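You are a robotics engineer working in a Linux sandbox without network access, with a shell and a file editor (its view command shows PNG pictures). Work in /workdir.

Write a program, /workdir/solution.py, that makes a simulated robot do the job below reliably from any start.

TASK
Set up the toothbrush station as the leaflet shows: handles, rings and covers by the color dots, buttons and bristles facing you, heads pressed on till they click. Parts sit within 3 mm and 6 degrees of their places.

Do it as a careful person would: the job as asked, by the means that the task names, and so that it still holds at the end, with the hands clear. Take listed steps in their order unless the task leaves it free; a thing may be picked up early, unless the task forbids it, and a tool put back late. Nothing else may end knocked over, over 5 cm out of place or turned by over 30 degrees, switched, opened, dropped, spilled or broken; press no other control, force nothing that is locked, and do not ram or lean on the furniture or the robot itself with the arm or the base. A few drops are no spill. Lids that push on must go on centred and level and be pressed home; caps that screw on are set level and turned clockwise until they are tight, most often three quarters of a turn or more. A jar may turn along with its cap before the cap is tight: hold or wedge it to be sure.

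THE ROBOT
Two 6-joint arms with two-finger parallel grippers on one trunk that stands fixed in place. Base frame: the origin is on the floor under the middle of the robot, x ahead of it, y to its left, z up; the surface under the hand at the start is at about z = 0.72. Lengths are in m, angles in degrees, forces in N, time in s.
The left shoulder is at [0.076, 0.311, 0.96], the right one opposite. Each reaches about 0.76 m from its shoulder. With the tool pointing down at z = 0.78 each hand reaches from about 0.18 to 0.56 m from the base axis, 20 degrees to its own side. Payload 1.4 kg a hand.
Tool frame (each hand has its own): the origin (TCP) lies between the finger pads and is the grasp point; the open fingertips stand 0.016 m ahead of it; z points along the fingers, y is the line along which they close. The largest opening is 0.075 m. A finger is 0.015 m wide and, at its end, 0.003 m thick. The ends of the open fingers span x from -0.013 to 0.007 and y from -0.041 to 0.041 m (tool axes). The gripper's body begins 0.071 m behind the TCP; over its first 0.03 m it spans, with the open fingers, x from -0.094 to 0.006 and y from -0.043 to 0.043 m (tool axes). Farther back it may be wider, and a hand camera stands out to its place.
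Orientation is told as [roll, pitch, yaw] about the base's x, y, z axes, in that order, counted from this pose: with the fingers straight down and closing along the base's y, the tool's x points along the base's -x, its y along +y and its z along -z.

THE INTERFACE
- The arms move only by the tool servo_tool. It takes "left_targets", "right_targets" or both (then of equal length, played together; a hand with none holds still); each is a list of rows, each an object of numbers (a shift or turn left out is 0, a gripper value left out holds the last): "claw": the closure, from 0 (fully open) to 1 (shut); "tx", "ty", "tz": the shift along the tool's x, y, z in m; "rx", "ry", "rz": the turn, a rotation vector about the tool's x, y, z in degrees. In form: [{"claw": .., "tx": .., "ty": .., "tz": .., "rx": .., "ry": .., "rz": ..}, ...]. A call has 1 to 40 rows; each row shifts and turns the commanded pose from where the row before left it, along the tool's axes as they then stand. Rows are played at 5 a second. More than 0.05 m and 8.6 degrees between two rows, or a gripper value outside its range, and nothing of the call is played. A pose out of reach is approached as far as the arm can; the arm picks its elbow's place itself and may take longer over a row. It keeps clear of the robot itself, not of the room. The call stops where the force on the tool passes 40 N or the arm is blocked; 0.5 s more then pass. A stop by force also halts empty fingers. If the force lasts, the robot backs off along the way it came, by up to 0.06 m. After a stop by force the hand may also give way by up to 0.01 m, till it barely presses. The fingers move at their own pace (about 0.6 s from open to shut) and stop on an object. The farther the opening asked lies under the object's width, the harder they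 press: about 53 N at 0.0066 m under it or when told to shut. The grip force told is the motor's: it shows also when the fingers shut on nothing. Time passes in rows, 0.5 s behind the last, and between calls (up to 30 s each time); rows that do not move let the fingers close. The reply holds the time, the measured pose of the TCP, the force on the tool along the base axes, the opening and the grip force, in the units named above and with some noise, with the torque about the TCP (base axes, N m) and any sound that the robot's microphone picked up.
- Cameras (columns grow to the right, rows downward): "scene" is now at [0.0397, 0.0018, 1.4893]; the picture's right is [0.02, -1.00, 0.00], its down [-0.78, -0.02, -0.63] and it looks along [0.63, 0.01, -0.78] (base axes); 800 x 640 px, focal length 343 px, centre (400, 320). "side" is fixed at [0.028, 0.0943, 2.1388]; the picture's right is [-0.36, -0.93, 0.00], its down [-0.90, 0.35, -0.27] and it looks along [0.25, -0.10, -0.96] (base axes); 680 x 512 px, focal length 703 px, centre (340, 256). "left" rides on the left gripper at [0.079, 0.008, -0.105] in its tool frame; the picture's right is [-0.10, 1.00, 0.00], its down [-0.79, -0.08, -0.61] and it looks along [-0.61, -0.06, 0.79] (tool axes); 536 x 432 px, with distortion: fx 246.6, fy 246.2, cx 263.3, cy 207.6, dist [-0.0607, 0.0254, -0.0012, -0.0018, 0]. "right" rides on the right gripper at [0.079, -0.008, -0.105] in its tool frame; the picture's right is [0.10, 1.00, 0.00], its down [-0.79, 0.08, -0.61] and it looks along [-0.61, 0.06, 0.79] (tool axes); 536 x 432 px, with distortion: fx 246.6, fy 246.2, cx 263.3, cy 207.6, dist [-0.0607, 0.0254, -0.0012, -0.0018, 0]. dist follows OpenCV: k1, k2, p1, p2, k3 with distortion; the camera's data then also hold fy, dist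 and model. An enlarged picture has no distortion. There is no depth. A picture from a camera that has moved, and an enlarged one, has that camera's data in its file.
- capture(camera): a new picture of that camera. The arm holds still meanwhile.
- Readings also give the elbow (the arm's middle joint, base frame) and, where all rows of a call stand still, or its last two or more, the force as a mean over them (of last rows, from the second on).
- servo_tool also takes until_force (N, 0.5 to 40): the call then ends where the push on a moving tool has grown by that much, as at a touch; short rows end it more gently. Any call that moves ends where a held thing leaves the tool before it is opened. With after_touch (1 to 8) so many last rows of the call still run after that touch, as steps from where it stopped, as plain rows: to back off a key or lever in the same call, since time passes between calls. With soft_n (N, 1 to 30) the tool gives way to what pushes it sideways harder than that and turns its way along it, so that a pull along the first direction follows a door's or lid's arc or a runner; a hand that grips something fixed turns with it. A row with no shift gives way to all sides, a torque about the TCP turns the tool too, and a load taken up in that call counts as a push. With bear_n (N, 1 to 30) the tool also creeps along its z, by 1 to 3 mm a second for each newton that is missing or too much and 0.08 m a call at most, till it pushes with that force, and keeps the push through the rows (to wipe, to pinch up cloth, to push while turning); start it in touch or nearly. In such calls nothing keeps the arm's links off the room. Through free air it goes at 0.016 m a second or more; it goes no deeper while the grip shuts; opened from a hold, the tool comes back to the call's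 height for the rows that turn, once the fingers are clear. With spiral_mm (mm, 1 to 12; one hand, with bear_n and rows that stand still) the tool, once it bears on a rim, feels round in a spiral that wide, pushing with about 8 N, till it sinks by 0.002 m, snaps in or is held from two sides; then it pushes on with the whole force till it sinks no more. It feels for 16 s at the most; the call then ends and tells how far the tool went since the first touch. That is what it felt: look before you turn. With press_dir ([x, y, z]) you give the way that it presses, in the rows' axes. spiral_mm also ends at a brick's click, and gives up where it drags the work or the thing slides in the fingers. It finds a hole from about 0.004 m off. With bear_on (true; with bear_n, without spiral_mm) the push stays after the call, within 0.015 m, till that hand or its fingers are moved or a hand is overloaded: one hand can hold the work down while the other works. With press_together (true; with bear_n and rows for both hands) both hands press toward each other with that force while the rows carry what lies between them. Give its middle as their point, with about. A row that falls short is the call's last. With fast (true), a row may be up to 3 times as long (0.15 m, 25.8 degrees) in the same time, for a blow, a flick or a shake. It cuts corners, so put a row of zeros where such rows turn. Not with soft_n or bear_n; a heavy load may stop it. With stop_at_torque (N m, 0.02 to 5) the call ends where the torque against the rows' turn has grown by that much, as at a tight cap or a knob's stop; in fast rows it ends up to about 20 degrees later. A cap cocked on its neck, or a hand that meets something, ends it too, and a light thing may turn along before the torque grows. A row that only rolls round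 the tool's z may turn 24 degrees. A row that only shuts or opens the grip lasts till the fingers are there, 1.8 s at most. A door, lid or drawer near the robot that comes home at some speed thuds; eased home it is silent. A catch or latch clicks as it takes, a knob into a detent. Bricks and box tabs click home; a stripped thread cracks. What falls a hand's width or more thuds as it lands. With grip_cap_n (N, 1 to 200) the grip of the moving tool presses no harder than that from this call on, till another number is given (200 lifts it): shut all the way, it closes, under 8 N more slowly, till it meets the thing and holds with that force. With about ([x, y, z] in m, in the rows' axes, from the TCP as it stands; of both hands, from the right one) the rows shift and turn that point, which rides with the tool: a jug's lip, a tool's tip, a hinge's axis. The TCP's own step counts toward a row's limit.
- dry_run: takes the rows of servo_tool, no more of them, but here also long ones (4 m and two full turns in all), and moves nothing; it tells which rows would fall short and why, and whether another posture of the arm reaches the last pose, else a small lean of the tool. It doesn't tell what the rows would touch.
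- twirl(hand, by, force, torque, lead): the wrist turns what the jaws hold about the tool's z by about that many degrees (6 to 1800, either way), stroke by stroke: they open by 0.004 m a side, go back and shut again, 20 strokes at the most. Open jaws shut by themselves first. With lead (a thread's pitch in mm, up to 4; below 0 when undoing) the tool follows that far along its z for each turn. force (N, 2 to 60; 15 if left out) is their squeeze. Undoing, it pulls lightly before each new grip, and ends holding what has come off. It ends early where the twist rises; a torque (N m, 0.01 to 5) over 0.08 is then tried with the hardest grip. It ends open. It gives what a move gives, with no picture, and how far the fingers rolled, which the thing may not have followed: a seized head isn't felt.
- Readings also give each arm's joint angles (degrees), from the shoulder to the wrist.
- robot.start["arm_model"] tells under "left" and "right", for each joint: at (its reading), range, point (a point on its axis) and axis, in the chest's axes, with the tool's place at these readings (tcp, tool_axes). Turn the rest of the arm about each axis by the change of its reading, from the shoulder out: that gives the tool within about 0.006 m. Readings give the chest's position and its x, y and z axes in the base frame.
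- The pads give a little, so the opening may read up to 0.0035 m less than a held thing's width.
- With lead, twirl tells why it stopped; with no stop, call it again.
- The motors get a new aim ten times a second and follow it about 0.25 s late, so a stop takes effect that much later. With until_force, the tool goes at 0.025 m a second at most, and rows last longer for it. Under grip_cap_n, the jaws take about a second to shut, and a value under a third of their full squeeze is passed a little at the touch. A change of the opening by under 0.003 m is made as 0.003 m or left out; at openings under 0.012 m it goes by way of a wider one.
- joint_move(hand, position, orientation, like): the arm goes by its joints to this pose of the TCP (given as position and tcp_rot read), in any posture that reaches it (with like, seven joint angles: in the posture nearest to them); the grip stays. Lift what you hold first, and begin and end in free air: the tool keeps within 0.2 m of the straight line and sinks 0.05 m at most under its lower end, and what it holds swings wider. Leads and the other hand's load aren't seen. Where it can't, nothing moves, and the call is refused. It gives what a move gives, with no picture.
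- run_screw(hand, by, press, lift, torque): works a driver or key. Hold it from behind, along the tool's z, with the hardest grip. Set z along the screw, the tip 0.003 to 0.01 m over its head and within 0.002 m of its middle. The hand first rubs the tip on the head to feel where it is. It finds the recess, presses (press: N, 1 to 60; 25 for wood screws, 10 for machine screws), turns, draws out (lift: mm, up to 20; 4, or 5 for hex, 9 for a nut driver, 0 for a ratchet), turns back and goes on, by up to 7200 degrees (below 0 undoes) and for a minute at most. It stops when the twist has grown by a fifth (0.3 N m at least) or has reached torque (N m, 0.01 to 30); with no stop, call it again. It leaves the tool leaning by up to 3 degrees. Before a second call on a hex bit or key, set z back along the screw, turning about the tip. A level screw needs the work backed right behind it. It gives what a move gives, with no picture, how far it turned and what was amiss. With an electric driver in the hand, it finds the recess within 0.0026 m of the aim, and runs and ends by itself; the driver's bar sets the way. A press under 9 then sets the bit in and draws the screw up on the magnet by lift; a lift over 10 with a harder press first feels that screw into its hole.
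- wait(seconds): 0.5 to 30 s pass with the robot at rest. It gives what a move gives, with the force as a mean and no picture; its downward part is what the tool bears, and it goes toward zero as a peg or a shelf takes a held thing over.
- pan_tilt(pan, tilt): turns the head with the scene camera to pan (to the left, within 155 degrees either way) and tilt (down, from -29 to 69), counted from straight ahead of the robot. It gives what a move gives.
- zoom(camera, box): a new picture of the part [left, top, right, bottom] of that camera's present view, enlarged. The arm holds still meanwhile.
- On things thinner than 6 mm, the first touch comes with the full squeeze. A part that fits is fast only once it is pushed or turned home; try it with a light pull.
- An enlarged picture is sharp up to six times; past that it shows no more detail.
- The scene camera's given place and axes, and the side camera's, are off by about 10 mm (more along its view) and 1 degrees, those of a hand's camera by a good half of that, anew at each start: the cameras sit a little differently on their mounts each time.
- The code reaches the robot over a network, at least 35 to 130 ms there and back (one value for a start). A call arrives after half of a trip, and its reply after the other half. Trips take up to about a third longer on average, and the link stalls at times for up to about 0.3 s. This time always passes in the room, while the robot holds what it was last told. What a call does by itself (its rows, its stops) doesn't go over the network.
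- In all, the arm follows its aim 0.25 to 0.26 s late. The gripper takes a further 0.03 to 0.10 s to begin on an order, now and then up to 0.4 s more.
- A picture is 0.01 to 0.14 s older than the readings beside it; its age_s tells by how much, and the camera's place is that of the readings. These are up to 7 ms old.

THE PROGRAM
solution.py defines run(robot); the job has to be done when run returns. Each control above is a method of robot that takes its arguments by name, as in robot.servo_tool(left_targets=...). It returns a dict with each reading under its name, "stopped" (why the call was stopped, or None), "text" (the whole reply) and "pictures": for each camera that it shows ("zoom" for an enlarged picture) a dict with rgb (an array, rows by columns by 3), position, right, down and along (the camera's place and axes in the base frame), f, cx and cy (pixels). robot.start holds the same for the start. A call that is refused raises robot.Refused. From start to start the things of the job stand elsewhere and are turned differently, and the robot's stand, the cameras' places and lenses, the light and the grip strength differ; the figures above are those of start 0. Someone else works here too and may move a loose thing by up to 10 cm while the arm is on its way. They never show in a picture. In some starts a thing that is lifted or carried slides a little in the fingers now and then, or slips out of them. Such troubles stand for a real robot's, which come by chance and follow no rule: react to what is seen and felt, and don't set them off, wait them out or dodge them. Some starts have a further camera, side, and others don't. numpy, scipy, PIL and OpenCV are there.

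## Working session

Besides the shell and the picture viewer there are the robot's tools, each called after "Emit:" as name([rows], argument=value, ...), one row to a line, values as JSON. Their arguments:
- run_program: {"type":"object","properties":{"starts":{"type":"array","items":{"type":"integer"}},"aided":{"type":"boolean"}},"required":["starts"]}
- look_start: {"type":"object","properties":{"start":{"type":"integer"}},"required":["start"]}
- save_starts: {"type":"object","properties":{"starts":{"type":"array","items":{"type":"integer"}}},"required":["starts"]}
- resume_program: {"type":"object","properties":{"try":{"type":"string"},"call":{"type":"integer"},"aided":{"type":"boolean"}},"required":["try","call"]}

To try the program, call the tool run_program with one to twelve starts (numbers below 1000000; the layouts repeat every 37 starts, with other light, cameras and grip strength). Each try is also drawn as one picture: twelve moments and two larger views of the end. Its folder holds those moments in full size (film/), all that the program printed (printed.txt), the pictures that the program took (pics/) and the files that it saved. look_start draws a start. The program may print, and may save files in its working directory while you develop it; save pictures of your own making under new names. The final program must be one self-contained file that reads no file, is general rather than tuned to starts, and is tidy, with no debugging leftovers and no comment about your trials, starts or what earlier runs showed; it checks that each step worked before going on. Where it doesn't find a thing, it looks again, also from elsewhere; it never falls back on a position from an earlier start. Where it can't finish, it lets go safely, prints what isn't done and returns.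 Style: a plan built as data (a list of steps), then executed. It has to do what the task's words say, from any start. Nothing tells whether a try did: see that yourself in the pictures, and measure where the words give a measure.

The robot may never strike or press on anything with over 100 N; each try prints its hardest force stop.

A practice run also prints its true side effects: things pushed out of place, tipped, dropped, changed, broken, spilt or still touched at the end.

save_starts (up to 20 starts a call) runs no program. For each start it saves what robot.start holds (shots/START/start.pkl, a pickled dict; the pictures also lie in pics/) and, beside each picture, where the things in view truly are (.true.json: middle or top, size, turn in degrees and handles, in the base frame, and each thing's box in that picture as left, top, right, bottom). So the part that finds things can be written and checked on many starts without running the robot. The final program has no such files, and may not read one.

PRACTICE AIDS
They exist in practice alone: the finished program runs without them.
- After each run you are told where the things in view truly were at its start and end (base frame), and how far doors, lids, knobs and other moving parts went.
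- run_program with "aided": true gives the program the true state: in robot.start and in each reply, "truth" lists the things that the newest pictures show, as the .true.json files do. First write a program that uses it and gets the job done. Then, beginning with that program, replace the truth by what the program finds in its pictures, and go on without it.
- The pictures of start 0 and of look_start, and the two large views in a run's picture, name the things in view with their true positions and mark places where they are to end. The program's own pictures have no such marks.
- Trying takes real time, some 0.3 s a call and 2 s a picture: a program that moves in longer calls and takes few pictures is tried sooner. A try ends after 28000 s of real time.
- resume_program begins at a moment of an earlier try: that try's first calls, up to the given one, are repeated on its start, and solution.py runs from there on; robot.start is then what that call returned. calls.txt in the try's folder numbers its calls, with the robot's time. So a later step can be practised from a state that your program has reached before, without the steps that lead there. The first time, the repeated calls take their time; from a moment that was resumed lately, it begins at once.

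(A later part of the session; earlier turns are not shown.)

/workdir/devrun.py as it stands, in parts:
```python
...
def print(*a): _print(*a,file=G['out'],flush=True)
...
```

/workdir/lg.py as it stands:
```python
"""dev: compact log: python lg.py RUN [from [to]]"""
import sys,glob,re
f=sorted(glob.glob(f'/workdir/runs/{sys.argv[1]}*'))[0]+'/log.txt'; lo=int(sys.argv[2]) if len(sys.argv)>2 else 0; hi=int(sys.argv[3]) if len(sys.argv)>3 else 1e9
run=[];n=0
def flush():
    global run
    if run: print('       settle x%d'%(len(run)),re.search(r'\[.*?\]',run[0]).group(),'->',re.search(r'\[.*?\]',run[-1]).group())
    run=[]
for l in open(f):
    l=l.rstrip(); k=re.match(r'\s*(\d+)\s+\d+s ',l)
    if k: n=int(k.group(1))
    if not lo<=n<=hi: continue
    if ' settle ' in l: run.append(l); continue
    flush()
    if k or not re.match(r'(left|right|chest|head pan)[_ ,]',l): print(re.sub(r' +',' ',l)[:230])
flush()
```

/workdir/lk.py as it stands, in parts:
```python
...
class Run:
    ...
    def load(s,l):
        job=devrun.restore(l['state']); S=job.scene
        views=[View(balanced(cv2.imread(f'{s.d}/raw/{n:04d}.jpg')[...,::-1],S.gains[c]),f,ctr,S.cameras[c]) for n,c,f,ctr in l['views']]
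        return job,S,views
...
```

```bash
cd /workdir && python lg.py 031_start102 1 110 | cut -c1-230
```

```text
 11 4s base [455.6 -64.4 784.7 0.0 0.0 0.4] parts tube [10, 167, 20]; cup [144, -47, -7]; floss [120, 117, -5]; timer [-28, -181, 5]; blue cover [194, -370, -14]; green cover [118, 299, -14]; pink cover [87, 421, -29] tilt 92; yel
 11 4s travel left 28 40.0
 19 27s camera left [-3.0 4.2 6.3 -0.4 -0.1 -0.2] [0.88, 0.98, 0.98, 0.9]
 20 27s look st 1.00/1479 mat 0.61/666 | tool [-4.1 -10.7 -23.8 1.4 -5.6 -1.9]
 20 27s travel left 28 40.0
 23 31s look st 1.00/1403 mat 0.88/302 | tool [4.7 1.6 -3.7 -0.3 -0.0 0.0]
 23 31s travel left 28 40.0
 26 37s look st 1.00/1271 mat 0.38/635 | tool [-0.4 -0.6 -4.0 -0.3 -1.0 0.1]
 26 37s travel left 28 40.0
 28 43s travel right 28 40.0
 36 52s camera right [-2.2 -0.4 -13.3 -0.4 0.4 -0.5] [0.96, 0.93, 0.94, 0.92]
 37 52s look st 1.00/1433 mat 0.70/571 | tool [-5.9 1.2 -20.2 0.7 2.0 -3.1]
 37 52s travel right 28 40.0
 40 58s look st 1.00/1400 mat 0.97/302 | tool [0.3 -0.9 -0.3 0.2 0.0 -0.2]
 40 58s travel right 28 40.0
 43 63s look st 1.00/1294 mat 0.49/649 | tool [-0.7 1.2 0.5 -0.0 -0.0 0.1]
 43 63s travel right 28 40.0
 45 69s == saved green handle
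 47 69s GRASP green handle left cost 24.9 pitch 80 side -0 z 75 open 40 cpu 20
 48 74s travel left 28 27.7
 52 80s look green handle 0.27/420 | tool [-1.0 -2.1 0.7 0.3 -0.0 0.0] green handle [-0.2 2.2 -1.1 0.0 -0.0 0.0]
 52 80s look green handle 0.45/386 | tool [-18.3 2.7 -8.5 0.7 -6.6 -0.5] green handle [-2.5 5.9 21.4 0.0 1.9 -0.1]
 54 80s SURVEY green handle at [ -4. 347. -18.] tilt 88
       settle x2 [-7.9 0.4 -1.9 1.3 -1.6 0.1] -> [-3.2 0.9 -1.4 0.9 -0.7 0.1]
 58 89s look green handle 0.61/397 | tool [-1.9 -1.5 2.0 -0.3 0.2 0.0] green handle [0.9 -0.1 -0.0 -0.1 -0.9 -2.9]
 58 89s look green handle 0.70/403 | tool [-1.9 -1.7 3.8 -0.3 0.7 -0.1] green handle [2.7 -0.3 -0.0 -0.2 -2.6 -3.7]
       settle x2 [-1.4 -0.2 -0.0 -1.2 0.4 -0.2] -> [-0.5 -0.2 -0.1 -1.2 0.5 0.0]
 61 92s gripped green handle 28.9 38.6
 63 95s look green handle 0.68/387 | tool [0.0 0.0 0.0 0.0 0.0 0.0] green handle [0.2 0.1 -0.2 -0.6 -1.7 -1.8]
 63 95s put green handle 3.2 home [30.0 31.0 -22.0] 0.0
 63 95s travel left 28 0.0
 67 103s look st 0.10/628 green handle 0.77/411 | tool [-0.6 -2.1 -9.7 -0.5 -0.2 -1.9] green handle [-0.6 -0.1 0.3 -0.3 3.6 -3.2]
 67 103s look st 0.32/691 green handle 0.91/379 | tool [13.2 1.6 5.7 5.9 2.0 3.3] green handle [-0.3 -0.2 0.4 -0.3 3.6 -4.9]
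 67 103s TROUBLE the green handle doesn't show in the hand
 68 104s put green handle 3.2 home [30.0 31.0 -22.0] 0.0
 68 104s travel left 28 16.2
 72 107s look st 0.10/581 green handle 0.83/409 | tool [-0.3 0.3 -10.6 -0.7 -0.1 -0.4] green handle [-0.5 -0.0 0.3 -0.1 3.6 -4.4]
 72 107s look st 0.30/643 green handle 0.90/383 | tool [12.9 1.4 4.9 2.7 2.7 2.9] green handle [-0.5 0.0 0.3 -0.1 3.7 -4.9]
 72 107s TROUBLE the green handle doesn't show in the hand
 73 108s put green handle 16.9 upright [-75.0 540.0 -42.0] -30.0
 73 108s travel left 28 18.3
 76 117s look green handle 0.86/325 | tool [0.0 0.0 0.0 0.0 0.0 0.0] green handle [0.3 -0.1 0.2 -0.1 3.2 -4.6]
       settle x3 [-0.9 1.2 0.1 0.3 1.7 -2.1] -> [-0.4 -0.4 0.2 -0.6 1.5 -1.9]
 78 120s travel left 28 18.0
 89 137s look green handle 0.35/392 | tool [-1.2 -1.1 3.6 0.7 -0.4 -2.4] green handle [0.6 -3.3 -0.2 2.3 0.1 -0.1]
 89 137s look green handle 0.82/351 | tool [13.8 -0.5 10.8 -0.7 0.1 -4.1] green handle [1.3 -2.4 0.1 0.7 1.4 -15.0]
 91 137s SURVEY pink handle gone from [ -6. 276. -17.] at [ 18. 283. -17.] tilt 90; tube gone from [ 10. 167. 20.] at [ 30. 173. 20.] tilt 0; floss gone from [120. 117. -5.] at [138. 119. -5.] tilt 0; green cover gone from [118. 2
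 91 137s GRASP green handle left cost 2.4 pitch 50 side 15 z 69 open 40 cpu 32
 92 144s travel left 28 17.5
 95 149s SURVEY green head gone from [103. 180. 3.] at [123. 182. 3.] tilt 0
 96 149s look green handle 0.84/438 | tool [-0.5 0.0 -1.4 0.3 0.1 0.4] green handle [1.5 2.8 -0.2 0.6 0.4 9.9]
       settle x2 [-0.0 5.3 -0.4 2.8 -0.2 2.2] -> [0.3 3.5 -0.5 2.9 -0.2 1.7]
 100 159s look green handle 0.87/356 | tool [1.9 -0.1 0.2 0.4 -0.1 0.1] green handle [1.9 -0.9 0.8 -0.2 -0.1 0.3]
       settle x2 [1.8 0.4 -0.4 0.1 -0.1 0.4] -> [0.4 -0.5 -0.3 0.3 -0.3 0.3]
 103 164s gripped green handle 23.8 34.1
 105 166s look green handle 0.81/307 | tool [0.0 0.0 0.0 0.0 0.0 0.0] green handle [0.0 0.5 0.4 0.1 -0.6 1.0]
 105 166s put green handle 1.1 home [30.0 31.0 -22.0] 0.0
 105 166s travel left 28 17.0
 109 174s look st 0.17/1035 green handle 0.73/277 | tool [3.5 2.4 2.9 -0.5 0.1 -0.2] green handle [-0.2 0.2 0.0 0.2 -0.1 -0.0]
 109 174s look st 0.61/1145 green handle 0.73/268 | tool [14.4 0.0 -12.1 -2.2 0.4 0.1] green handle [-0.2 0.2 -0.0 0.2 0.1 -0.2]
       settle x2 [-13.4 -4.9  0.2  0.3  0.3  0.6] -> [-7.6 -1.8 0.3 0.1 0.1 0.8]
```

View /workdir/runs/031_start102/film.png

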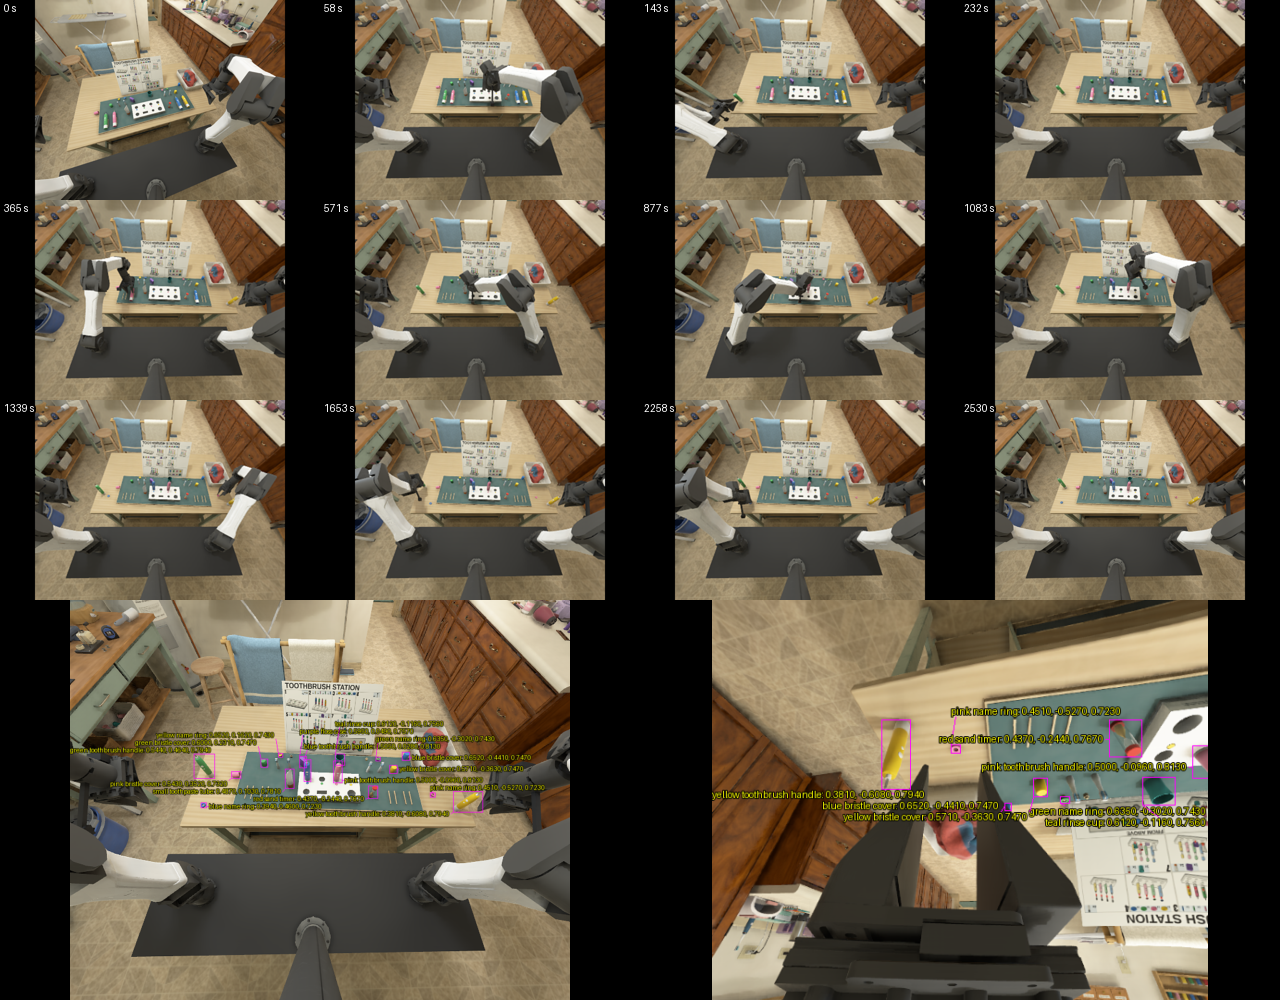

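```bash
cd /workdir && cat lk.py | head -60; cat > tmp/mv.py <<'EOF'
import pickle,sys
L=pickle.load(open(f'/workdir/runs/{sys.argv[1]}/looks.pkl','rb'))
last={}
for l in L:
    if l['n']>int(sys.argv[2]): break
    for k,t in l['truth'].items():
        v=(tuple(t['centre']),t['yaw'])
        if k in last and last[k]!=v and 'brush head' not in k: print(l['n'],t['n'],k,last[k],'->',v)
        last[k]=v
print(list(last))
EOF
python tmp/mv.py 031_start102 70; sed -n 44,66p runs/031_start102/calls.txt | cut -c1-200
```

```text
"""dev: replay looks/surveys: python lk.py RUN cols size n[b] ...   (b: overlay before the fit; r: raw)"""
import sys,glob,pickle,cv2,numpy as np
import devrun; from dv import *
class Run:
    def __init__(s,name):
        s.d=sorted(glob.glob(f'/workdir/runs/{name.rstrip("/")}*'))[0]; s.looks=pickle.load(open(s.d+'/looks.pkl','rb'))
    def at(s,n): return min(s.looks,key=lambda l:abs(l['n']-n))
    def load(s,l):
        job=devrun.restore(l['state']); S=job.scene
        views=[View(balanced(cv2.imread(f'{s.d}/raw/{n:04d}.jpg')[...,::-1],S.gains[c]),f,ctr,S.cameras[c]) for n,c,f,ctr in l['views']]
        return job,S,views
    def redo(s,l,S,views):
        it=iter(views); S.picture=lambda *a,**k: next(it)
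        parts=[S.parts[i] for i in l['parts']]
        return S.look(S.arms[l['arm']],parts,None,l['reach'],len(views)>1,[S.parts[i] for i in l['marks']])
if __name__=='__main__':
    R=Run(sys.argv[1]); cols,size=int(sys.argv[2]),int(sys.argv[3]); ims=[]
    for a in sys.argv[4:]:
        l=R.at(int(a.rstrip('brf'))); job,S,views=R.load(l)
        if l['kind']=='look':
            T=[S.parts[i] for i in l['parts']+l['marks']]; b=T[0].local.copy()
            if 'b' not in a: r=R.redo(l,S,views); print(l['n'],T[0],'share %.2f'%r,to_twist(inverse(b)@T[0].local).round(1))
            T=T+[S.station]*('f' in a)
        else: T=S.seen()
        for v in views:
            i=np.clip(v.image,0,255).astype(np.uint8) if 'r' in a else overlay(v,T,S.bodies(),crop='f' not in a,pad=40)
            i=np.ascontiguousarray(i); cv2.putText(i,str(l['n']),(4,24),0,.8,(255,255,0),2); ims.append(i)
    fitsheet(ims,cols=cols,size=size)
67 67 blue toothbrush handle ((0.45, -0.344, 0.745), -90.0) -> ((0.455, -0.338, 0.745), -92.0)
67 67 blue name ring ((0.629, 0.11, 0.743), -90.0) -> ((0.65, 0.11, 0.743), -92.0)
67 67 blue bristle cover ((0.651, -0.44, 0.747), 89.0) -> ((0.652, -0.441, 0.747), 87.0)
67 67 green toothbrush handle ((0.451, 0.271, 0.745), -90.0) -> ((0.492, -0.033, 0.836), -96.0)
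67 67 green name ring ((0.629, -0.302, 0.743), -90.0) -> ((0.635, -0.302, 0.743), -92.0)
67 67 green bristle cover ((0.575, 0.229, 0.747), 20.0) -> ((0.6, 0.231, 0.747), 17.0)
67 67 pink toothbrush handle ((0.451, 0.206, 0.745), -90.0) -> ((0.475, 0.213, 0.745), -91.0)
67 67 pink name ring ((0.629, -0.25, 0.743), -90.0) -> ((0.637, -0.25, 0.743), -92.0)
67 67 pink bristle cover ((0.544, 0.351, 0.733), 11.0) -> ((0.543, 0.352, 0.732), 12.0)
67 67 yellow toothbrush handle ((0.45, -0.411, 0.745), -90.0) -> ((0.453, -0.403, 0.745), -92.0)
67 67 yellow name ring ((0.629, 0.162, 0.743), -90.0) -> ((0.652, 0.162, 0.743), -92.0)
67 67 yellow bristle cover ((0.567, -0.365, 0.747), -90.0) -> ((0.571, -0.363, 0.747), -92.0)
67 67 small toothpaste tube ((0.467, 0.097, 0.781), 149.0) -> ((0.487, 0.103, 0.781), 147.0)
67 67 purple floss case ((0.577, 0.047, 0.757), 46.0) -> ((0.595, 0.049, 0.757), 44.0)
67 67 red sand timer ((0.429, -0.251, 0.767), -116.0) -> ((0.437, -0.244, 0.767), -118.0)
67 67 teal rinse cup ((0.6, -0.117, 0.756), -94.0) -> ((0.612, -0.116, 0.756), -96.0)
['blue toothbrush handle', 'blue name ring', 'blue bristle cover', 'green toothbrush handle', 'green name ring', 'green bristle cover', 'pink toothbrush handle', 'pink name ring', 'pink bristle cover', 'yellow toothbrush handle', 'yellow name ring', 'yellow bristle cover', 'small toothpaste tube', 'purple floss case', 'red sand timer', 'teal rinse cup']
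44 68.0 s servo_tool
45 68.8 s joint_move
46 71.2 s zoom
47 71.4 s zoom
48 73.6 s servo_tool
49 78.8 s servo_tool
50 79.7 s joint_move
51 79.8 s zoom
52 80.0 s zoom
53 80.2 s zoom
54 80.3 s zoom
55 84.8 s servo_tool
56 86.0 s servo_tool
57 88.8 s servo_tool
58 89.0 s zoom
59 90.3 s servo_tool
60 91.5 s servo_tool
61 92.5 s servo_tool
62 94.7 s servo_tool
63 94.8 s zoom
64 101.9 s servo_tool
65 102.7 s joint_move
66 102.8 s zoom
```

```bash
cd /workdir && python -W ignore lk.py 031_start102 3 520 52b 52 54 58b 58 63 && python - <<'EOF'
import pickle
for n,name,kw,r in pickle.load(open('/workdir/runs/031_start102/calls.pkl','rb')):
    if 48<n<68 and name!='zoom': print(n,name,kw if name=='servo_tool' else '',r['left_position'],r['left_tcp_rot'],r['left_contact_force'],r['left_grip_width'],r['left_joint angles'])
EOF
```

```text
52 the green handle share 0.43 [-2.1  5.5 19.3  0.   1.7 -0.1]
58 the green handle share 0.61 [ 0.9 -0.1 -0.  -0.1 -0.9 -2.9]
63 the green handle share 0.67 [ 0.2  0.1 -0.2 -0.6 -1.8 -1.8]
49 servo_tool {} [0.4675, 0.2714, 0.8082] [-3.2, 15.6, -1.9] [1.7, 0.2, 0.1] 0.0402 [2.6, 68.0, 0.0, 42.9, 84.7, 86.6, 0.7]
50 joint_move  [0.4675, 0.2715, 0.8083] [-3.2, 15.6, -1.9] [-1.4, -0.2, 0.8] 0.0402 [2.6, 68.0, 0.0, 42.9, 84.7, 86.6, 0.7]
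55 servo_tool {} [0.4568, 0.2728, 0.8095] [-2.3, 18.3, -2.1] [-4.1, 0.4, -0.8] 0.0402 [2.8, 68.0, 0.0, 43.7, 86.5, 87.5, 0.7]
56 servo_tool {} [0.4544, 0.2727, 0.8063] [-1.7, 18.8, -2.3] [-0.1, 1.2, 0.1] 0.0402 [3.1, 68.0, 0.0, 44.6, 86.1, 88.0, 0.7]
57 servo_tool {} [0.4451, 0.273, 0.7651] [0.8, 19.8, -1.6] [-0.3, -0.8, -0.1] 0.0402 [3.8, 69.9, 0.0, 51.1, 78.9, 90.1, 2.1]
59 servo_tool {} [0.444, 0.273, 0.7659] [0.6, 20.1, -2.1] [0.7, -0.4, 0.1] 0.0402 [3.8, 69.9, 0.0, 51.0, 79.2, 90.0, 1.6]
60 servo_tool {'grip_cap_n': 40} [0.4438, 0.2718, 0.7658] [0.3, 20.1, -2.0] [-0.4, 0.4, 0.0] 0.0289 [3.9, 69.9, 0.0, 51.1, 79.2, 89.7, 1.7]
61 servo_tool {} [0.4439, 0.2719, 0.7658] [0.3, 20.1, -2.0] [5.3, -0.3, 0.0] 0.0289 [3.8, 69.9, 0.0, 51.1, 79.1, 89.7, 1.8]
62 servo_tool {} [0.4442, 0.2724, 0.7668] [0.3, 20.1, -1.9] [1.5, -0.3, -13.0] 0.0289 [3.8, 69.8, 0.0, 51.0, 79.3, 89.7, 1.8]
64 servo_tool {} [0.4931, -0.0274, 0.8235] [29.2, -68.6, -24.1] [-0.9, 1.3, 0.0] 0.0232 [50.5, 48.3, 0.0, 100.7, -27.2, 143.0, 15.6]
65 joint_move  [0.4935, -0.0269, 0.8235] [29.3, -68.6, -24.2] [0.3, 0.3, 0.1] 0.0232 [50.4, 48.3, 0.0, 100.7, -27.2, 143.0, 15.5]
```

View /workdir/tmp/a.png

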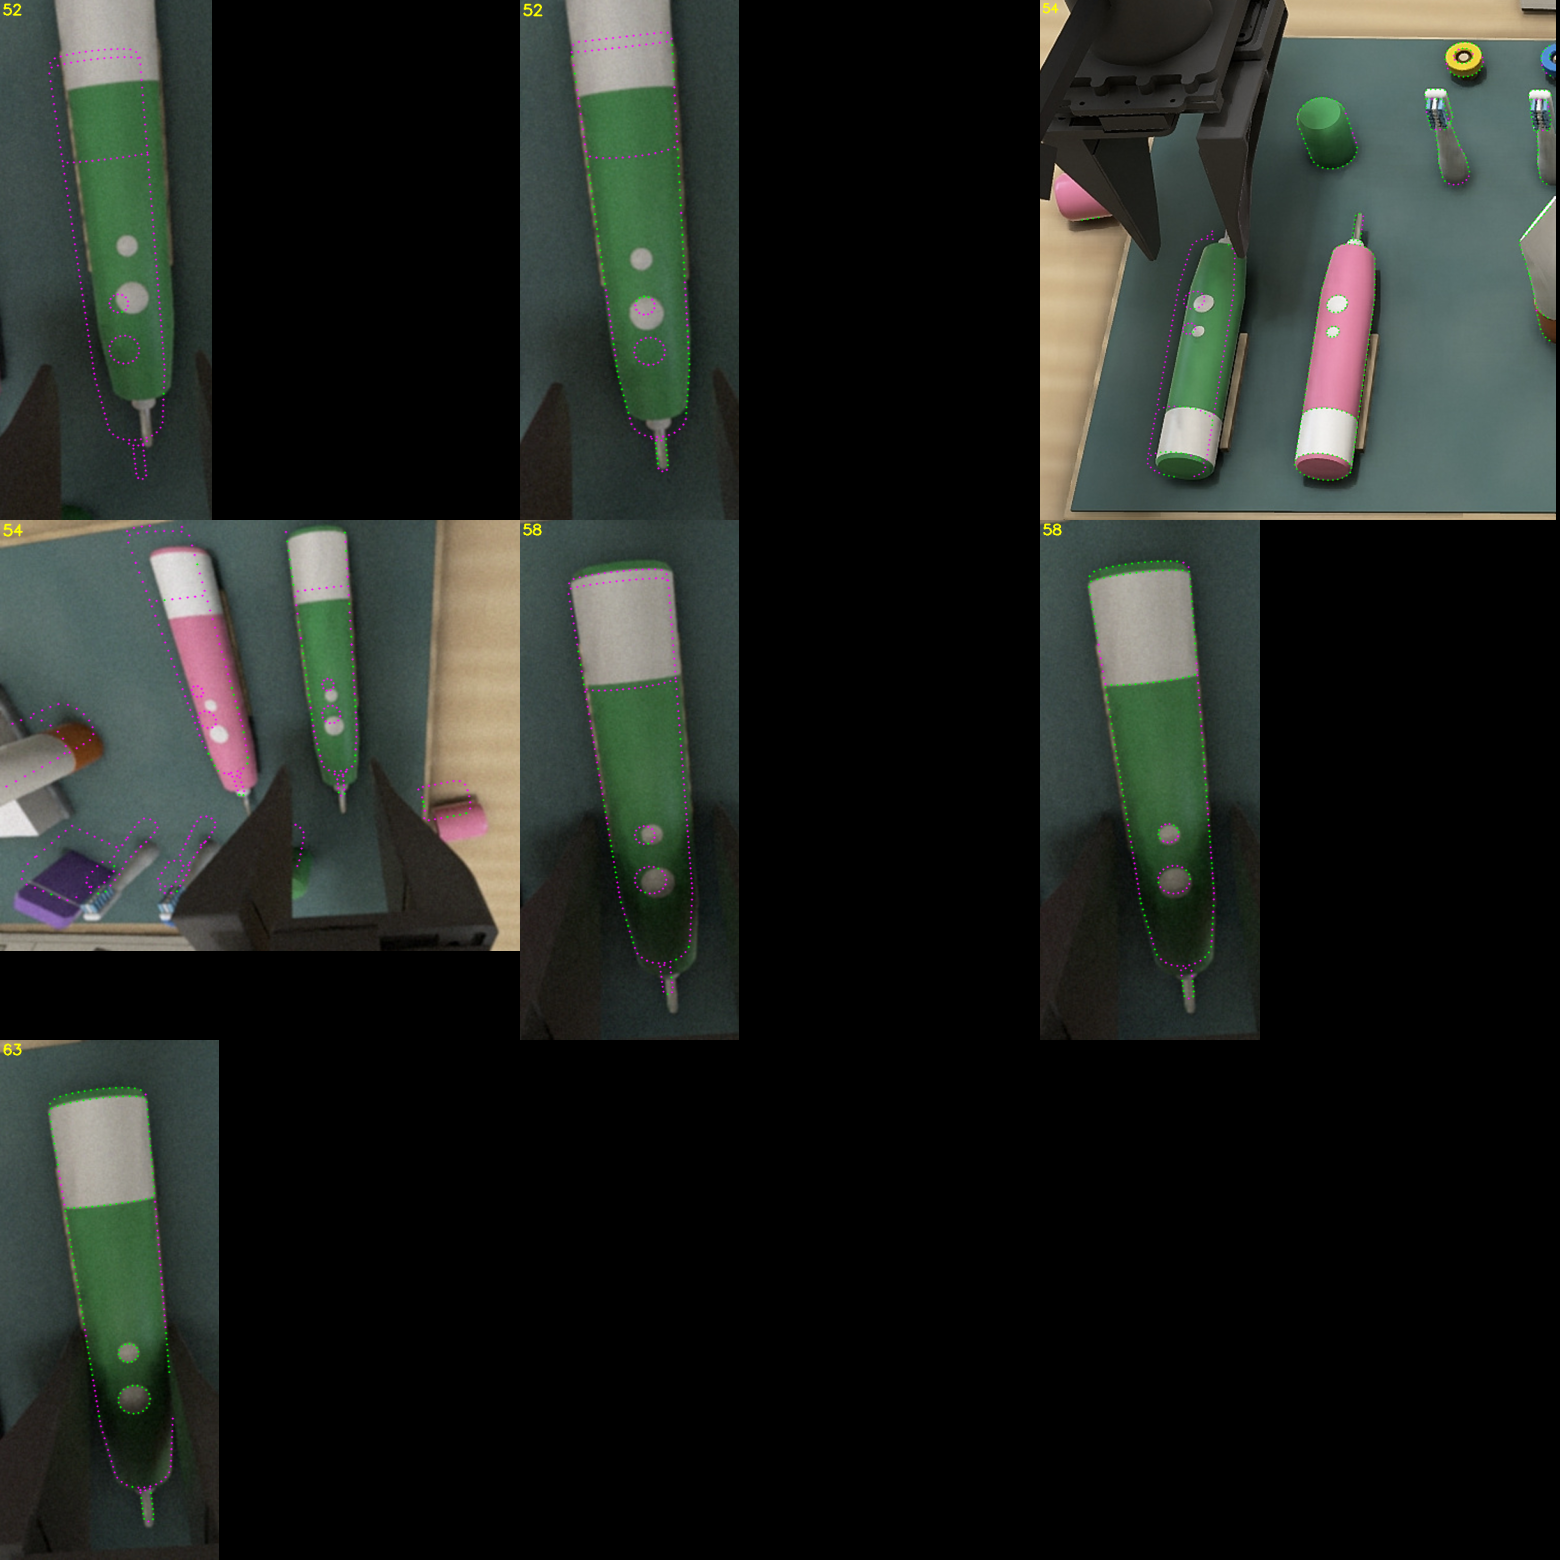

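```bash
cd /workdir && cat src/60_scene.py
```

```text
# ---------------------------------------------------------------- what stands where

TABLE_HEIGHT = 720.0
HEAD_AIMS = ((0, 62), (0, 45), (25, 55), (-25, 55))
MAT = ((-100.5, 196), (-396, 396))
SUPPORTS = ((0.0, (-65, 65), (-130, 130)), (MAT_Z, (-104, 200), (-400, 400)), (TABLE_Z, (-999, 999), (-999, 999)))
MAT_HALVES = [corners((-130, 330), ys, (TABLE_Z, 20)) for ys in ((-25, 480), (-480, 25))]
TABLE_HALVES = [corners((-170, 560), ys, (TABLE_Z, 20)) for ys in ((-30, 620), (-620, 30))]
HEADINGS = turn(Z, np.arange(0, 360, 15))
RESTS = {"upright": HEADINGS[:12:2], "lying": HEADINGS @ turn(Y, 90),
         "leaning": HEADINGS @ turn(Y, 45), "upside down": HEADINGS[:12:2] @ turn(X, 180)}
# For each way to rest: the doubt of height, tilt and heading, and how much less likely it is.
REST_DOUBTS = {"upright": (1, 0.7, 0, 0), "lying": (1, 3, 8, 0.11),
               "leaning": (5, 12, 12, 0.15), "upside down": (1, 0.7, 0, 0.12)}
LEAFLET_LEAN = turn(Y, 29)
WELL_SHOWN = 0.68


def fixtures():
    """The table with its basket, the mat, the station and the leaflet (origin at its foot)."""
    basket = (101, 388), (-603, -420), (TABLE_Z, 24)
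    table = Frame(pieces=[block("wood", (-162, 578), (-600, 600), (-70, TABLE_Z), edges=False),
                          block("paper", *basket, edges=False)],
                  solids=[box((-165, 600), (-620, 620), (-120, TABLE_Z), slack=4), box(*basket)])
    mat = Frame(pieces=[block("mat", *MAT, (MAT_Z - 0.1, MAT_Z))],
                solids=[box(*SUPPORTS[1][1:], (-60, MAT_Z), slack=4)])
    station = Frame(pieces=station_pieces(), solids=[box(*SUPPORTS[0][1:], (-60, 0), slack=3)])
    sheet = corners((0, 0.1), (-211, 211), (0, 307))
    leaflet = Frame(shift(230, 0, TABLE_Z), pieces=[Piece("paper", apply(LEAFLET_LEAN, sheet))],
                    solids=[box((-1, 60), (-214, 214), (0, 310)).moved(LEAFLET_LEAN)])
    return table, mat, station, leaflet


class Scene:
    """The robot's picture of the table, and the ways to keep it true."""

    def __init__(self, robot):
        self.robot = robot
        self.arms = [Arm(robot, name) for name in SIDES]
        self.table, self.mat, self.station, self.leaflet = self.fixtures = fixtures()
        self.stands = []
        self.parts = [Part(sort, colour) for sort in KINDS for colour in
                      (BRUSH_COLOURS if sort in ("handle", "ring", "cover") else [None] * (4 if sort == "head" else 1))]
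        self.head, self.dots = Frame(), {}
        self.lenses = {arm.name: arm.lens for arm in self.arms}
        self.cameras = {"scene": self.head} | {arm.name: arm.camera for arm in self.arms}
        self.gains = dict.fromkeys(self.cameras, np.ones(3, np.float32))
        self.stand_at(shift(-350, 0, TABLE_Z - TABLE_HEIGHT))

    def stand_at(self, base):
        self.base = base
        for arm in self.arms:
            arm.base = base
            arm.refresh()

    def seen(self):
        return [part for part in self.parts if part.state != "unseen"]

    def bodies(self):
        """Everything that shows in pictures."""
        limbs = [limb for arm in self.arms for limb in arm.links + arm.fingers if limb.pieces]
        return [*self.fixtures, *self.seen(), *limbs]

    def obstacles(self, arm, but=()):
        things = [thing for thing in (*self.fixtures, *self.stands, *self.seen()) if thing not in but]
        return [solid for thing in things for solid in thing.placed_solids()] + arm.trunk()

    def other(self, arm):
        return next(other for other in self.arms if other is not arm)

    def holder(self):
        return next((arm for arm in self.arms if arm.held), None)

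    def view_of(self, camera, picture):
        return View(balanced(picture["rgb"], self.gains[camera]), picture["f"],
                    (picture["cx"] - 0.5, picture["cy"] - 0.5), self.cameras[camera])

    def picture(self, camera, points=None, margin=12.0):
        """A picture that holds the points, as much enlarged as they allow; all the view without."""
        lens = self.lenses[camera]
        size = np.array(lens["rgb"].shape[1::-1], float)
        middle, half = size / 2, size / 2
        if points is not None:
            local = apply(inverse(self.cameras[camera].world()), points)
            depth = np.maximum(local[:, 2:], 20)
            pixels = lens["f"] * local[:, :2] / depth + (lens["cx"], lens["cy"])
            spare = margin * lens["f"] / np.median(depth)
            low, high = np.clip(pixels.min(0) - spare, 0, size), np.clip(pixels.max(0) + spare, 0, size)
            half = half * np.clip(max((high - low) / size), 1 / 6, 1)
            middle = np.clip((low + high) / 2, half, size - half)
        reply = self.robot.zoom(camera=camera, box=np.r_[middle - half, middle + half].tolist())
        return self.view_of(camera, reply["pictures"]["zoom"])

    def balance(self, camera, view):
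        """Correct a camera's colour cast by the mat: the greenest of what shows where the mat is thought to be."""
        evidence = Evidence(view, self.bodies())
        shown = evidence.view.image[evidence.known == COLOURS.index("mat")] + 1
        if len(shown) < 300:
            return
        greenness = shown[:, 1] / shown[:, 0]
        tint = np.median(shown[greenness > np.percentile(greenness, 85) - 0.12], 0)
        if tint[1] > 0.95 * tint[0]:
            gains = self.gains[camera] * MAT_TINT / tint
            gains = np.clip(gains / gains.mean(), 0.75, 1.33).astype(np.float32)
            self.gains[camera], view.image = gains, balanced(view.image, gains / self.gains[camera])

    @staticmethod
    def slide(body, evidence, reach):
        """Slide a body along its level to where its colours show best; returns the area that agrees."""
        anchor = body.local[:3, 3]
        offset, score, _ = evidence.match(body, reach)
        body.local = pose(body.local[:3, :3], evidence.view.on_level(evidence.view.project(anchor) + offset, anchor[2]))
        return score

    def find_station(self):
        """Find the station with the head's camera and make it the origin; False if it doesn't show."""
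        for pan, tilt in HEAD_AIMS:
            self.robot.pan_tilt(pan=pan, tilt=tilt)
            self.robot.wait(seconds=0.5)
            self.lenses["scene"] = self.robot.capture(camera="scene")["pictures"]["scene"]
            told = camera_pose(self.lenses["scene"])
            self.head.local, self.gains["scene"] = self.base @ told, np.ones(3, np.float32)
            view = self.picture("scene")
            self.balance("scene", view)
            evidence, guesses = Evidence(view, []), []
            for yaw in range(-30, 31, 6):
                guess = Frame(turn(Z, yaw), pieces=self.station.pieces + self.mat.pieces)
                self.slide(guess, evidence, 300)
                guesses.append((self.slide(guess, evidence, 40), guess.local))
            self.head.reset(inverse(max(guesses, key=lambda guess: guess[0])[1]) @ self.head.local, 10, 1)
            self.head.doubt(10, (0, 0, 3), about=apply(inverse(self.head.local), np.zeros(3)))
            self.balance("scene", view)
            marks = [self.station, self.mat]
            fit([view], marks, [self.head], marks, 30)
            self.head.doubt(3, 0.3)
            views = [view, self.picture("scene", self.station.points())]
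            if fit(views, marks, [self.head], marks, 5)[self.station][0] > 0.45:
                found = self.head.local @ inverse(told)
                level = turn(Z, heading_of(found))
                self.stand_at(shift(*self.head.local[:3, 3] - apply(level, told[:3, 3])) @ level)
                self.read_dots(views[1])
                self.find_leaflet(view)
                return True
        return False

    def read_dots(self, view):
        spots = view.project(np.array([apply(shift(DOT_ROW, y), circle(3, 0, 12)) for y in BRUSH_PLACES]))
        colours = np.median(view.sample(spots), 1)[:, None]
        hues = cv2.cvtColor(colours, cv2.COLOR_RGB2HSV)[..., 0]
        places, choices = linear_sum_assignment(abs(wrap(hues - COLOUR_TABLE[:len(BRUSH_COLOURS), 0])))
        self.dots = {BRUSH_COLOURS[choice]: BRUSH_PLACES[place] for place, choice in zip(places, choices)}

    def find_leaflet(self, view):
        evidence = Evidence(view, [self.table, self.mat, self.station])
        for reach in (120, 30):
            self.slide(self.leaflet, evidence, reach)
        self.leaflet.doubt((15, 15, 1), (0.2, 2, 3))
        fit([view], [self.leaflet], [self.leaflet], self.fixtures, 25)

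    def lay(self, part, orientation, view, pixel):
        """Put a part, turned so, on whatever lies behind a pixel, with its middle on that pixel."""
        centred = orientation @ shift(z=-part.kind.height / 2)
        part.local = centred
        above = -part.points()[:, 2].min() + part.kind.peg * (not part.touched)
        for level, xs, ys in SUPPORTS:
            middle = view.on_level(pixel, level + above)
            if xs[0] < middle[0] < xs[1] and ys[0] < middle[1] < ys[1]:
                break
        part.local = shift(*middle) @ centred

    def best_rest(self, part, evidence, pixel, orientations, reach):
        """Lay a part near a pixel in that of the orientations which its colours speak for most."""
        guesses = []
        for orientation in orientations:
            self.lay(part, orientation, evidence.view, pixel)
            offset, score, _ = evidence.match(part, reach)
            guesses.append((score, pixel + offset, orientation))
        score, pixel, orientation = max(guesses, key=lambda guess: guess[0])
        self.lay(part, orientation, evidence.view, pixel)
        return score, pixel, orientation

    def merit(self, part, views, evidence, most=0.0):
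        """Fit a part from where it is guessed to be, and rate the outcome by its outline and its colours."""
        doubt, fits = part.covariance, []
        for _, same in groupby(views, lambda view: view.frame):
            part.covariance = doubt
            fits.append(fit(list(same), [part], [part], self.bodies() + [part], 6)[part])
        shares, lengths = np.transpose(fits)
        share, length = np.average(shares, weights=lengths), lengths.sum()
        _, score, area = evidence.match(part)
        framed = evidence.view.contains(evidence.view.project(part.points())).mean()
        note(part, share, length, score / max(area, 40), most)
        return share * min(1, length / 40) * np.clip(score / max(most, 0.6 * area, 1), 0, 1) * (0.5 + 0.5 * framed)

    def explain(self, part, views, evidence, seed):
        """How well the part explains a patch of colour, and its likeliest pose there with its doubt."""
        kind, found = part.kind, [(0, None, None)]
        rolls = turn(Z, np.arange(0, kind.period or 1, 15))
        guesses = {rest: self.best_rest(part, evidence, seed, RESTS[rest], 8 + kind.height / 2) for rest in kind.rests}
        most = max(score for score, *_ in guesses.values())
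        for rest, (score, pixel, orientation) in guesses.items():
            if score < max(40, 0.4 * most):
                continue
            self.best_rest(part, evidence, pixel, orientation @ rolls, 8)
            height, tilt, heading, rarity = REST_DOUBTS[rest]
            part.reset(part.local, (3, 3, height), (tilt, tilt, heading), about=Z * kind.height / 2)
            part.doubt(0, (0, 0, 10 * bool(kind.period)), axes=part.local)
            found.append((self.merit(part, views, evidence, most) - rarity, part.local, part.covariance))
        return max(found, key=lambda guess: guess[0])

    def explain_at_home(self, part, views, evidence):
        """The same for a part that may be in or on its home, turned in any way."""
        found = []
        for heading, height in product(np.arange(0, part.kind.period or 1, 30), (0, 8)):
            guess = part.home.pose() @ turn(Z, heading) @ shift(z=height)
            part.reset(guess, (1.5, 1.5, 4), (4, 4, 15 * bool(part.kind.period)))
            found.append((self.merit(part, views, evidence), part.local, part.covariance))
        return max(found, key=lambda guess: guess[0])

    def find(self, alike, views, evidences):
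        """Look for unseen parts that look alike, wherever their colours show."""
        found, handled = [], [part for part in alike if part.touched and part.home]
        for evidence in evidences:
            found += [(*self.explain_at_home(part, views, evidence), part) for part in handled]
            for seed in evidence.seeds(alike[0], 2 + 2 * len(alike)):
                found.append((*self.explain(alike[0], views, evidence, seed), None))
                if len(alike) == 1 and found[-1][0] > 0.7:
                    break
        taken = []
        for merit, local, covariance, owner in sorted(found, key=lambda guess: -guess[0]):
            part = owner or next((part for part in alike if part not in taken), None)
            if merit < 0.35 or part is None:
                break
            middle = apply(local, Z * part.kind.height / 2)
            if part not in taken and all(norm(other.middle() - middle) > 20 for other in taken):
                part.local, part.covariance, part.state = local, covariance, "loose"
                part.attach(owner and owner.home.host())
                taken.append(part)
                for evidence in evidences:
                    evidence.include(part)

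    def is_gone(self, part, views):
        """Whether the head's views show that a part is no longer there.  If it has only shifted, it is followed."""
        views = [view for view in views
                 if view.frame is self.head and view.contains(view.project(part.points()), 8).all()]
        outlines = [Outline(view, part, self.bodies()) for view in views]
        outlines = [outline for outline in outlines if len(outline.points) >= 8]
        for outline in outlines:
            outline.search(3)
        share, length = support(outlines, 2.0)
        if length < 40 or share > 0.5:
            return False
        shifted = Frame(part.world(), pieces=part.pieces)
        shifted.doubt((6, 6, 0.5), 0.5)
        others = [body for body in self.bodies() if body is not part]
        if fit(views, [shifted], [shifted], others + [shifted], 10)[shifted][0] < 0.55:
            return True
        if norm((shifted.local - part.world())[:3, 3]) > 8:
            part.attach(None)
            part.local, part.covariance = shifted.local, shifted.covariance
        return False

    def survey(self, views, forget=True):
        """Look for the unseen parts and for loose ones that the views show to be gone.

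        Returns those that were gone and don't show elsewhere; unless forgotten, they stay as they were.
        """
        gone = {part: (part.parent, part.local, part.covariance) for part in self.parts
                if part.state == "loose" and self.is_gone(part, views)}
        for part in gone:
            part.lose()
        missing = [part for part in self.parts if part.state == "unseen"]
        if missing:
            evidences = [Evidence(view, self.bodies()) for view in views]
            for _, alike in groupby(missing, lambda part: (part.sort, part.sort == "head" or part.colour)):
                self.find(list(alike), views, evidences)
        note("survey", self, views, gone, missing)
        lost = [part for part in gone if part.state == "unseen"]
        if not forget:
            for part in lost:
                part.parent, part.local, part.covariance = gone[part]
                part.state = "loose"
        return lost

    def overview(self, regions=MAT_HALVES, forget=True):
        return self.survey([self.picture("scene", region, 0) for region in regions], forget)

    def look(self, arm, parts, points, reach, overhead=False, marks=()):
        """Correct where the hand and the parts are by new pictures.

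        Returns the share of the first part's outline that they bear out; 0 if they don't match.
        """
        views = [self.picture(camera, points) for camera in [arm.name] + ["scene"] * overhead]
        free, targets, bodies = [arm.tool, *parts], [self.station, *parts, *marks], self.bodies()
        before = [(frame.local, frame.covariance) for frame in free]
        note("looking", self, arm, views, parts, marks, reach)
        outcomes = [(0.0, before)]
        for widening in (1, 3):
            for frame, (local, covariance) in zip(free, before):
                frame.local, frame.covariance = local, covariance * widening ** 2
            shares = fit(views, targets, free, bodies, reach * widening)
            note("look", views, targets, bodies, shares, free, before)
            (share, length), (station_share, station_length) = shares[parts[0]], shares[self.station]
            station_agrees = station_share > 0.42 or station_length < 60
            if share > max(0.38, outcomes[-1][0] + 0.1) and length > 15 and station_agrees:
                outcomes.append((share, [(frame.local, frame.covariance) for frame in free]))
            if outcomes[-1][0] > WELL_SHOWN:
                break
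        share, after = outcomes[-1]
        for frame, (local, covariance) in zip(free, after):
            frame.local, frame.covariance = local, covariance
        if share:
            arm.learn()
        return share

    def reconsider(self, arm, part, keep):
        """Seek a part anew, from the head and from a hand.  If it isn't found it is unseen, or else kept as it was."""
        before = part.parent, part.local, part.covariance
        views = [self.picture(camera, part.middle() + corners(*[(-110, 110)] * 3)) for camera in ("scene", arm.name)]
        part.lose()
        self.survey(views, forget=False)
        if part.state == "unseen" and keep:
            (part.parent, part.local, part.covariance), part.state = before, "loose"

    def calibrate_camera(self, arm):
        """Find how the hand's camera sits on its mount, from pictures of the fingers."""
        shots = []
        for opening in (25, 60):
            arm.grip(opening)
            arm.rest()
            tips = apply(arm.tool.world(), corners((-30, 10), (-45, 45), (-30, 20)))
            fingers = [Frame(finger.local, arm.tool, finger.pieces) for finger in arm.fingers]
            shots.append((self.picture(arm.name, tips), fingers))
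        for reach, doubt in ((14, (7, 0.7)), (3, (3, 0.5))):
            arm.camera.reset(arm.camera.local, *doubt)
            shares = [fit([view], fingers, [arm.camera], fingers + [arm.tool], reach) for view, fingers in shots]
        note("camera", arm, shares)
        if min(share for found in shares for share, _ in found.values()) < 0.35:
            raise Trouble(f"the {arm.name} camera doesn't show its fingers")

    def calibrate_arm(self, arm):
        """Find where the hand is, from a picture of the station."""
        view, marks, bodies = self.picture(arm.name, self.station.points(), 70), [self.station, self.mat], self.bodies()
        self.balance(arm.name, view)
        arm.tool.doubt(3, 0.3)
        prior = arm.tool.covariance
        Evidence(view, [arm.tool, *arm.fingers]).align(arm.tool, marks)
        for reach in (12, 4):
            arm.tool.covariance = prior
            shares = fit([view], marks, [arm.tool], bodies, reach)
        note("look", [view], marks, bodies, shares, [arm.tool], [(arm.tool_at(arm.joints), prior)])
        if shares[self.station][0] < 0.6:
            arm.refresh()
            return False
        arm.tool.doubt(0.3, 0.05)
        arm.learn()
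        self.balance(arm.name, view)
        return True
```

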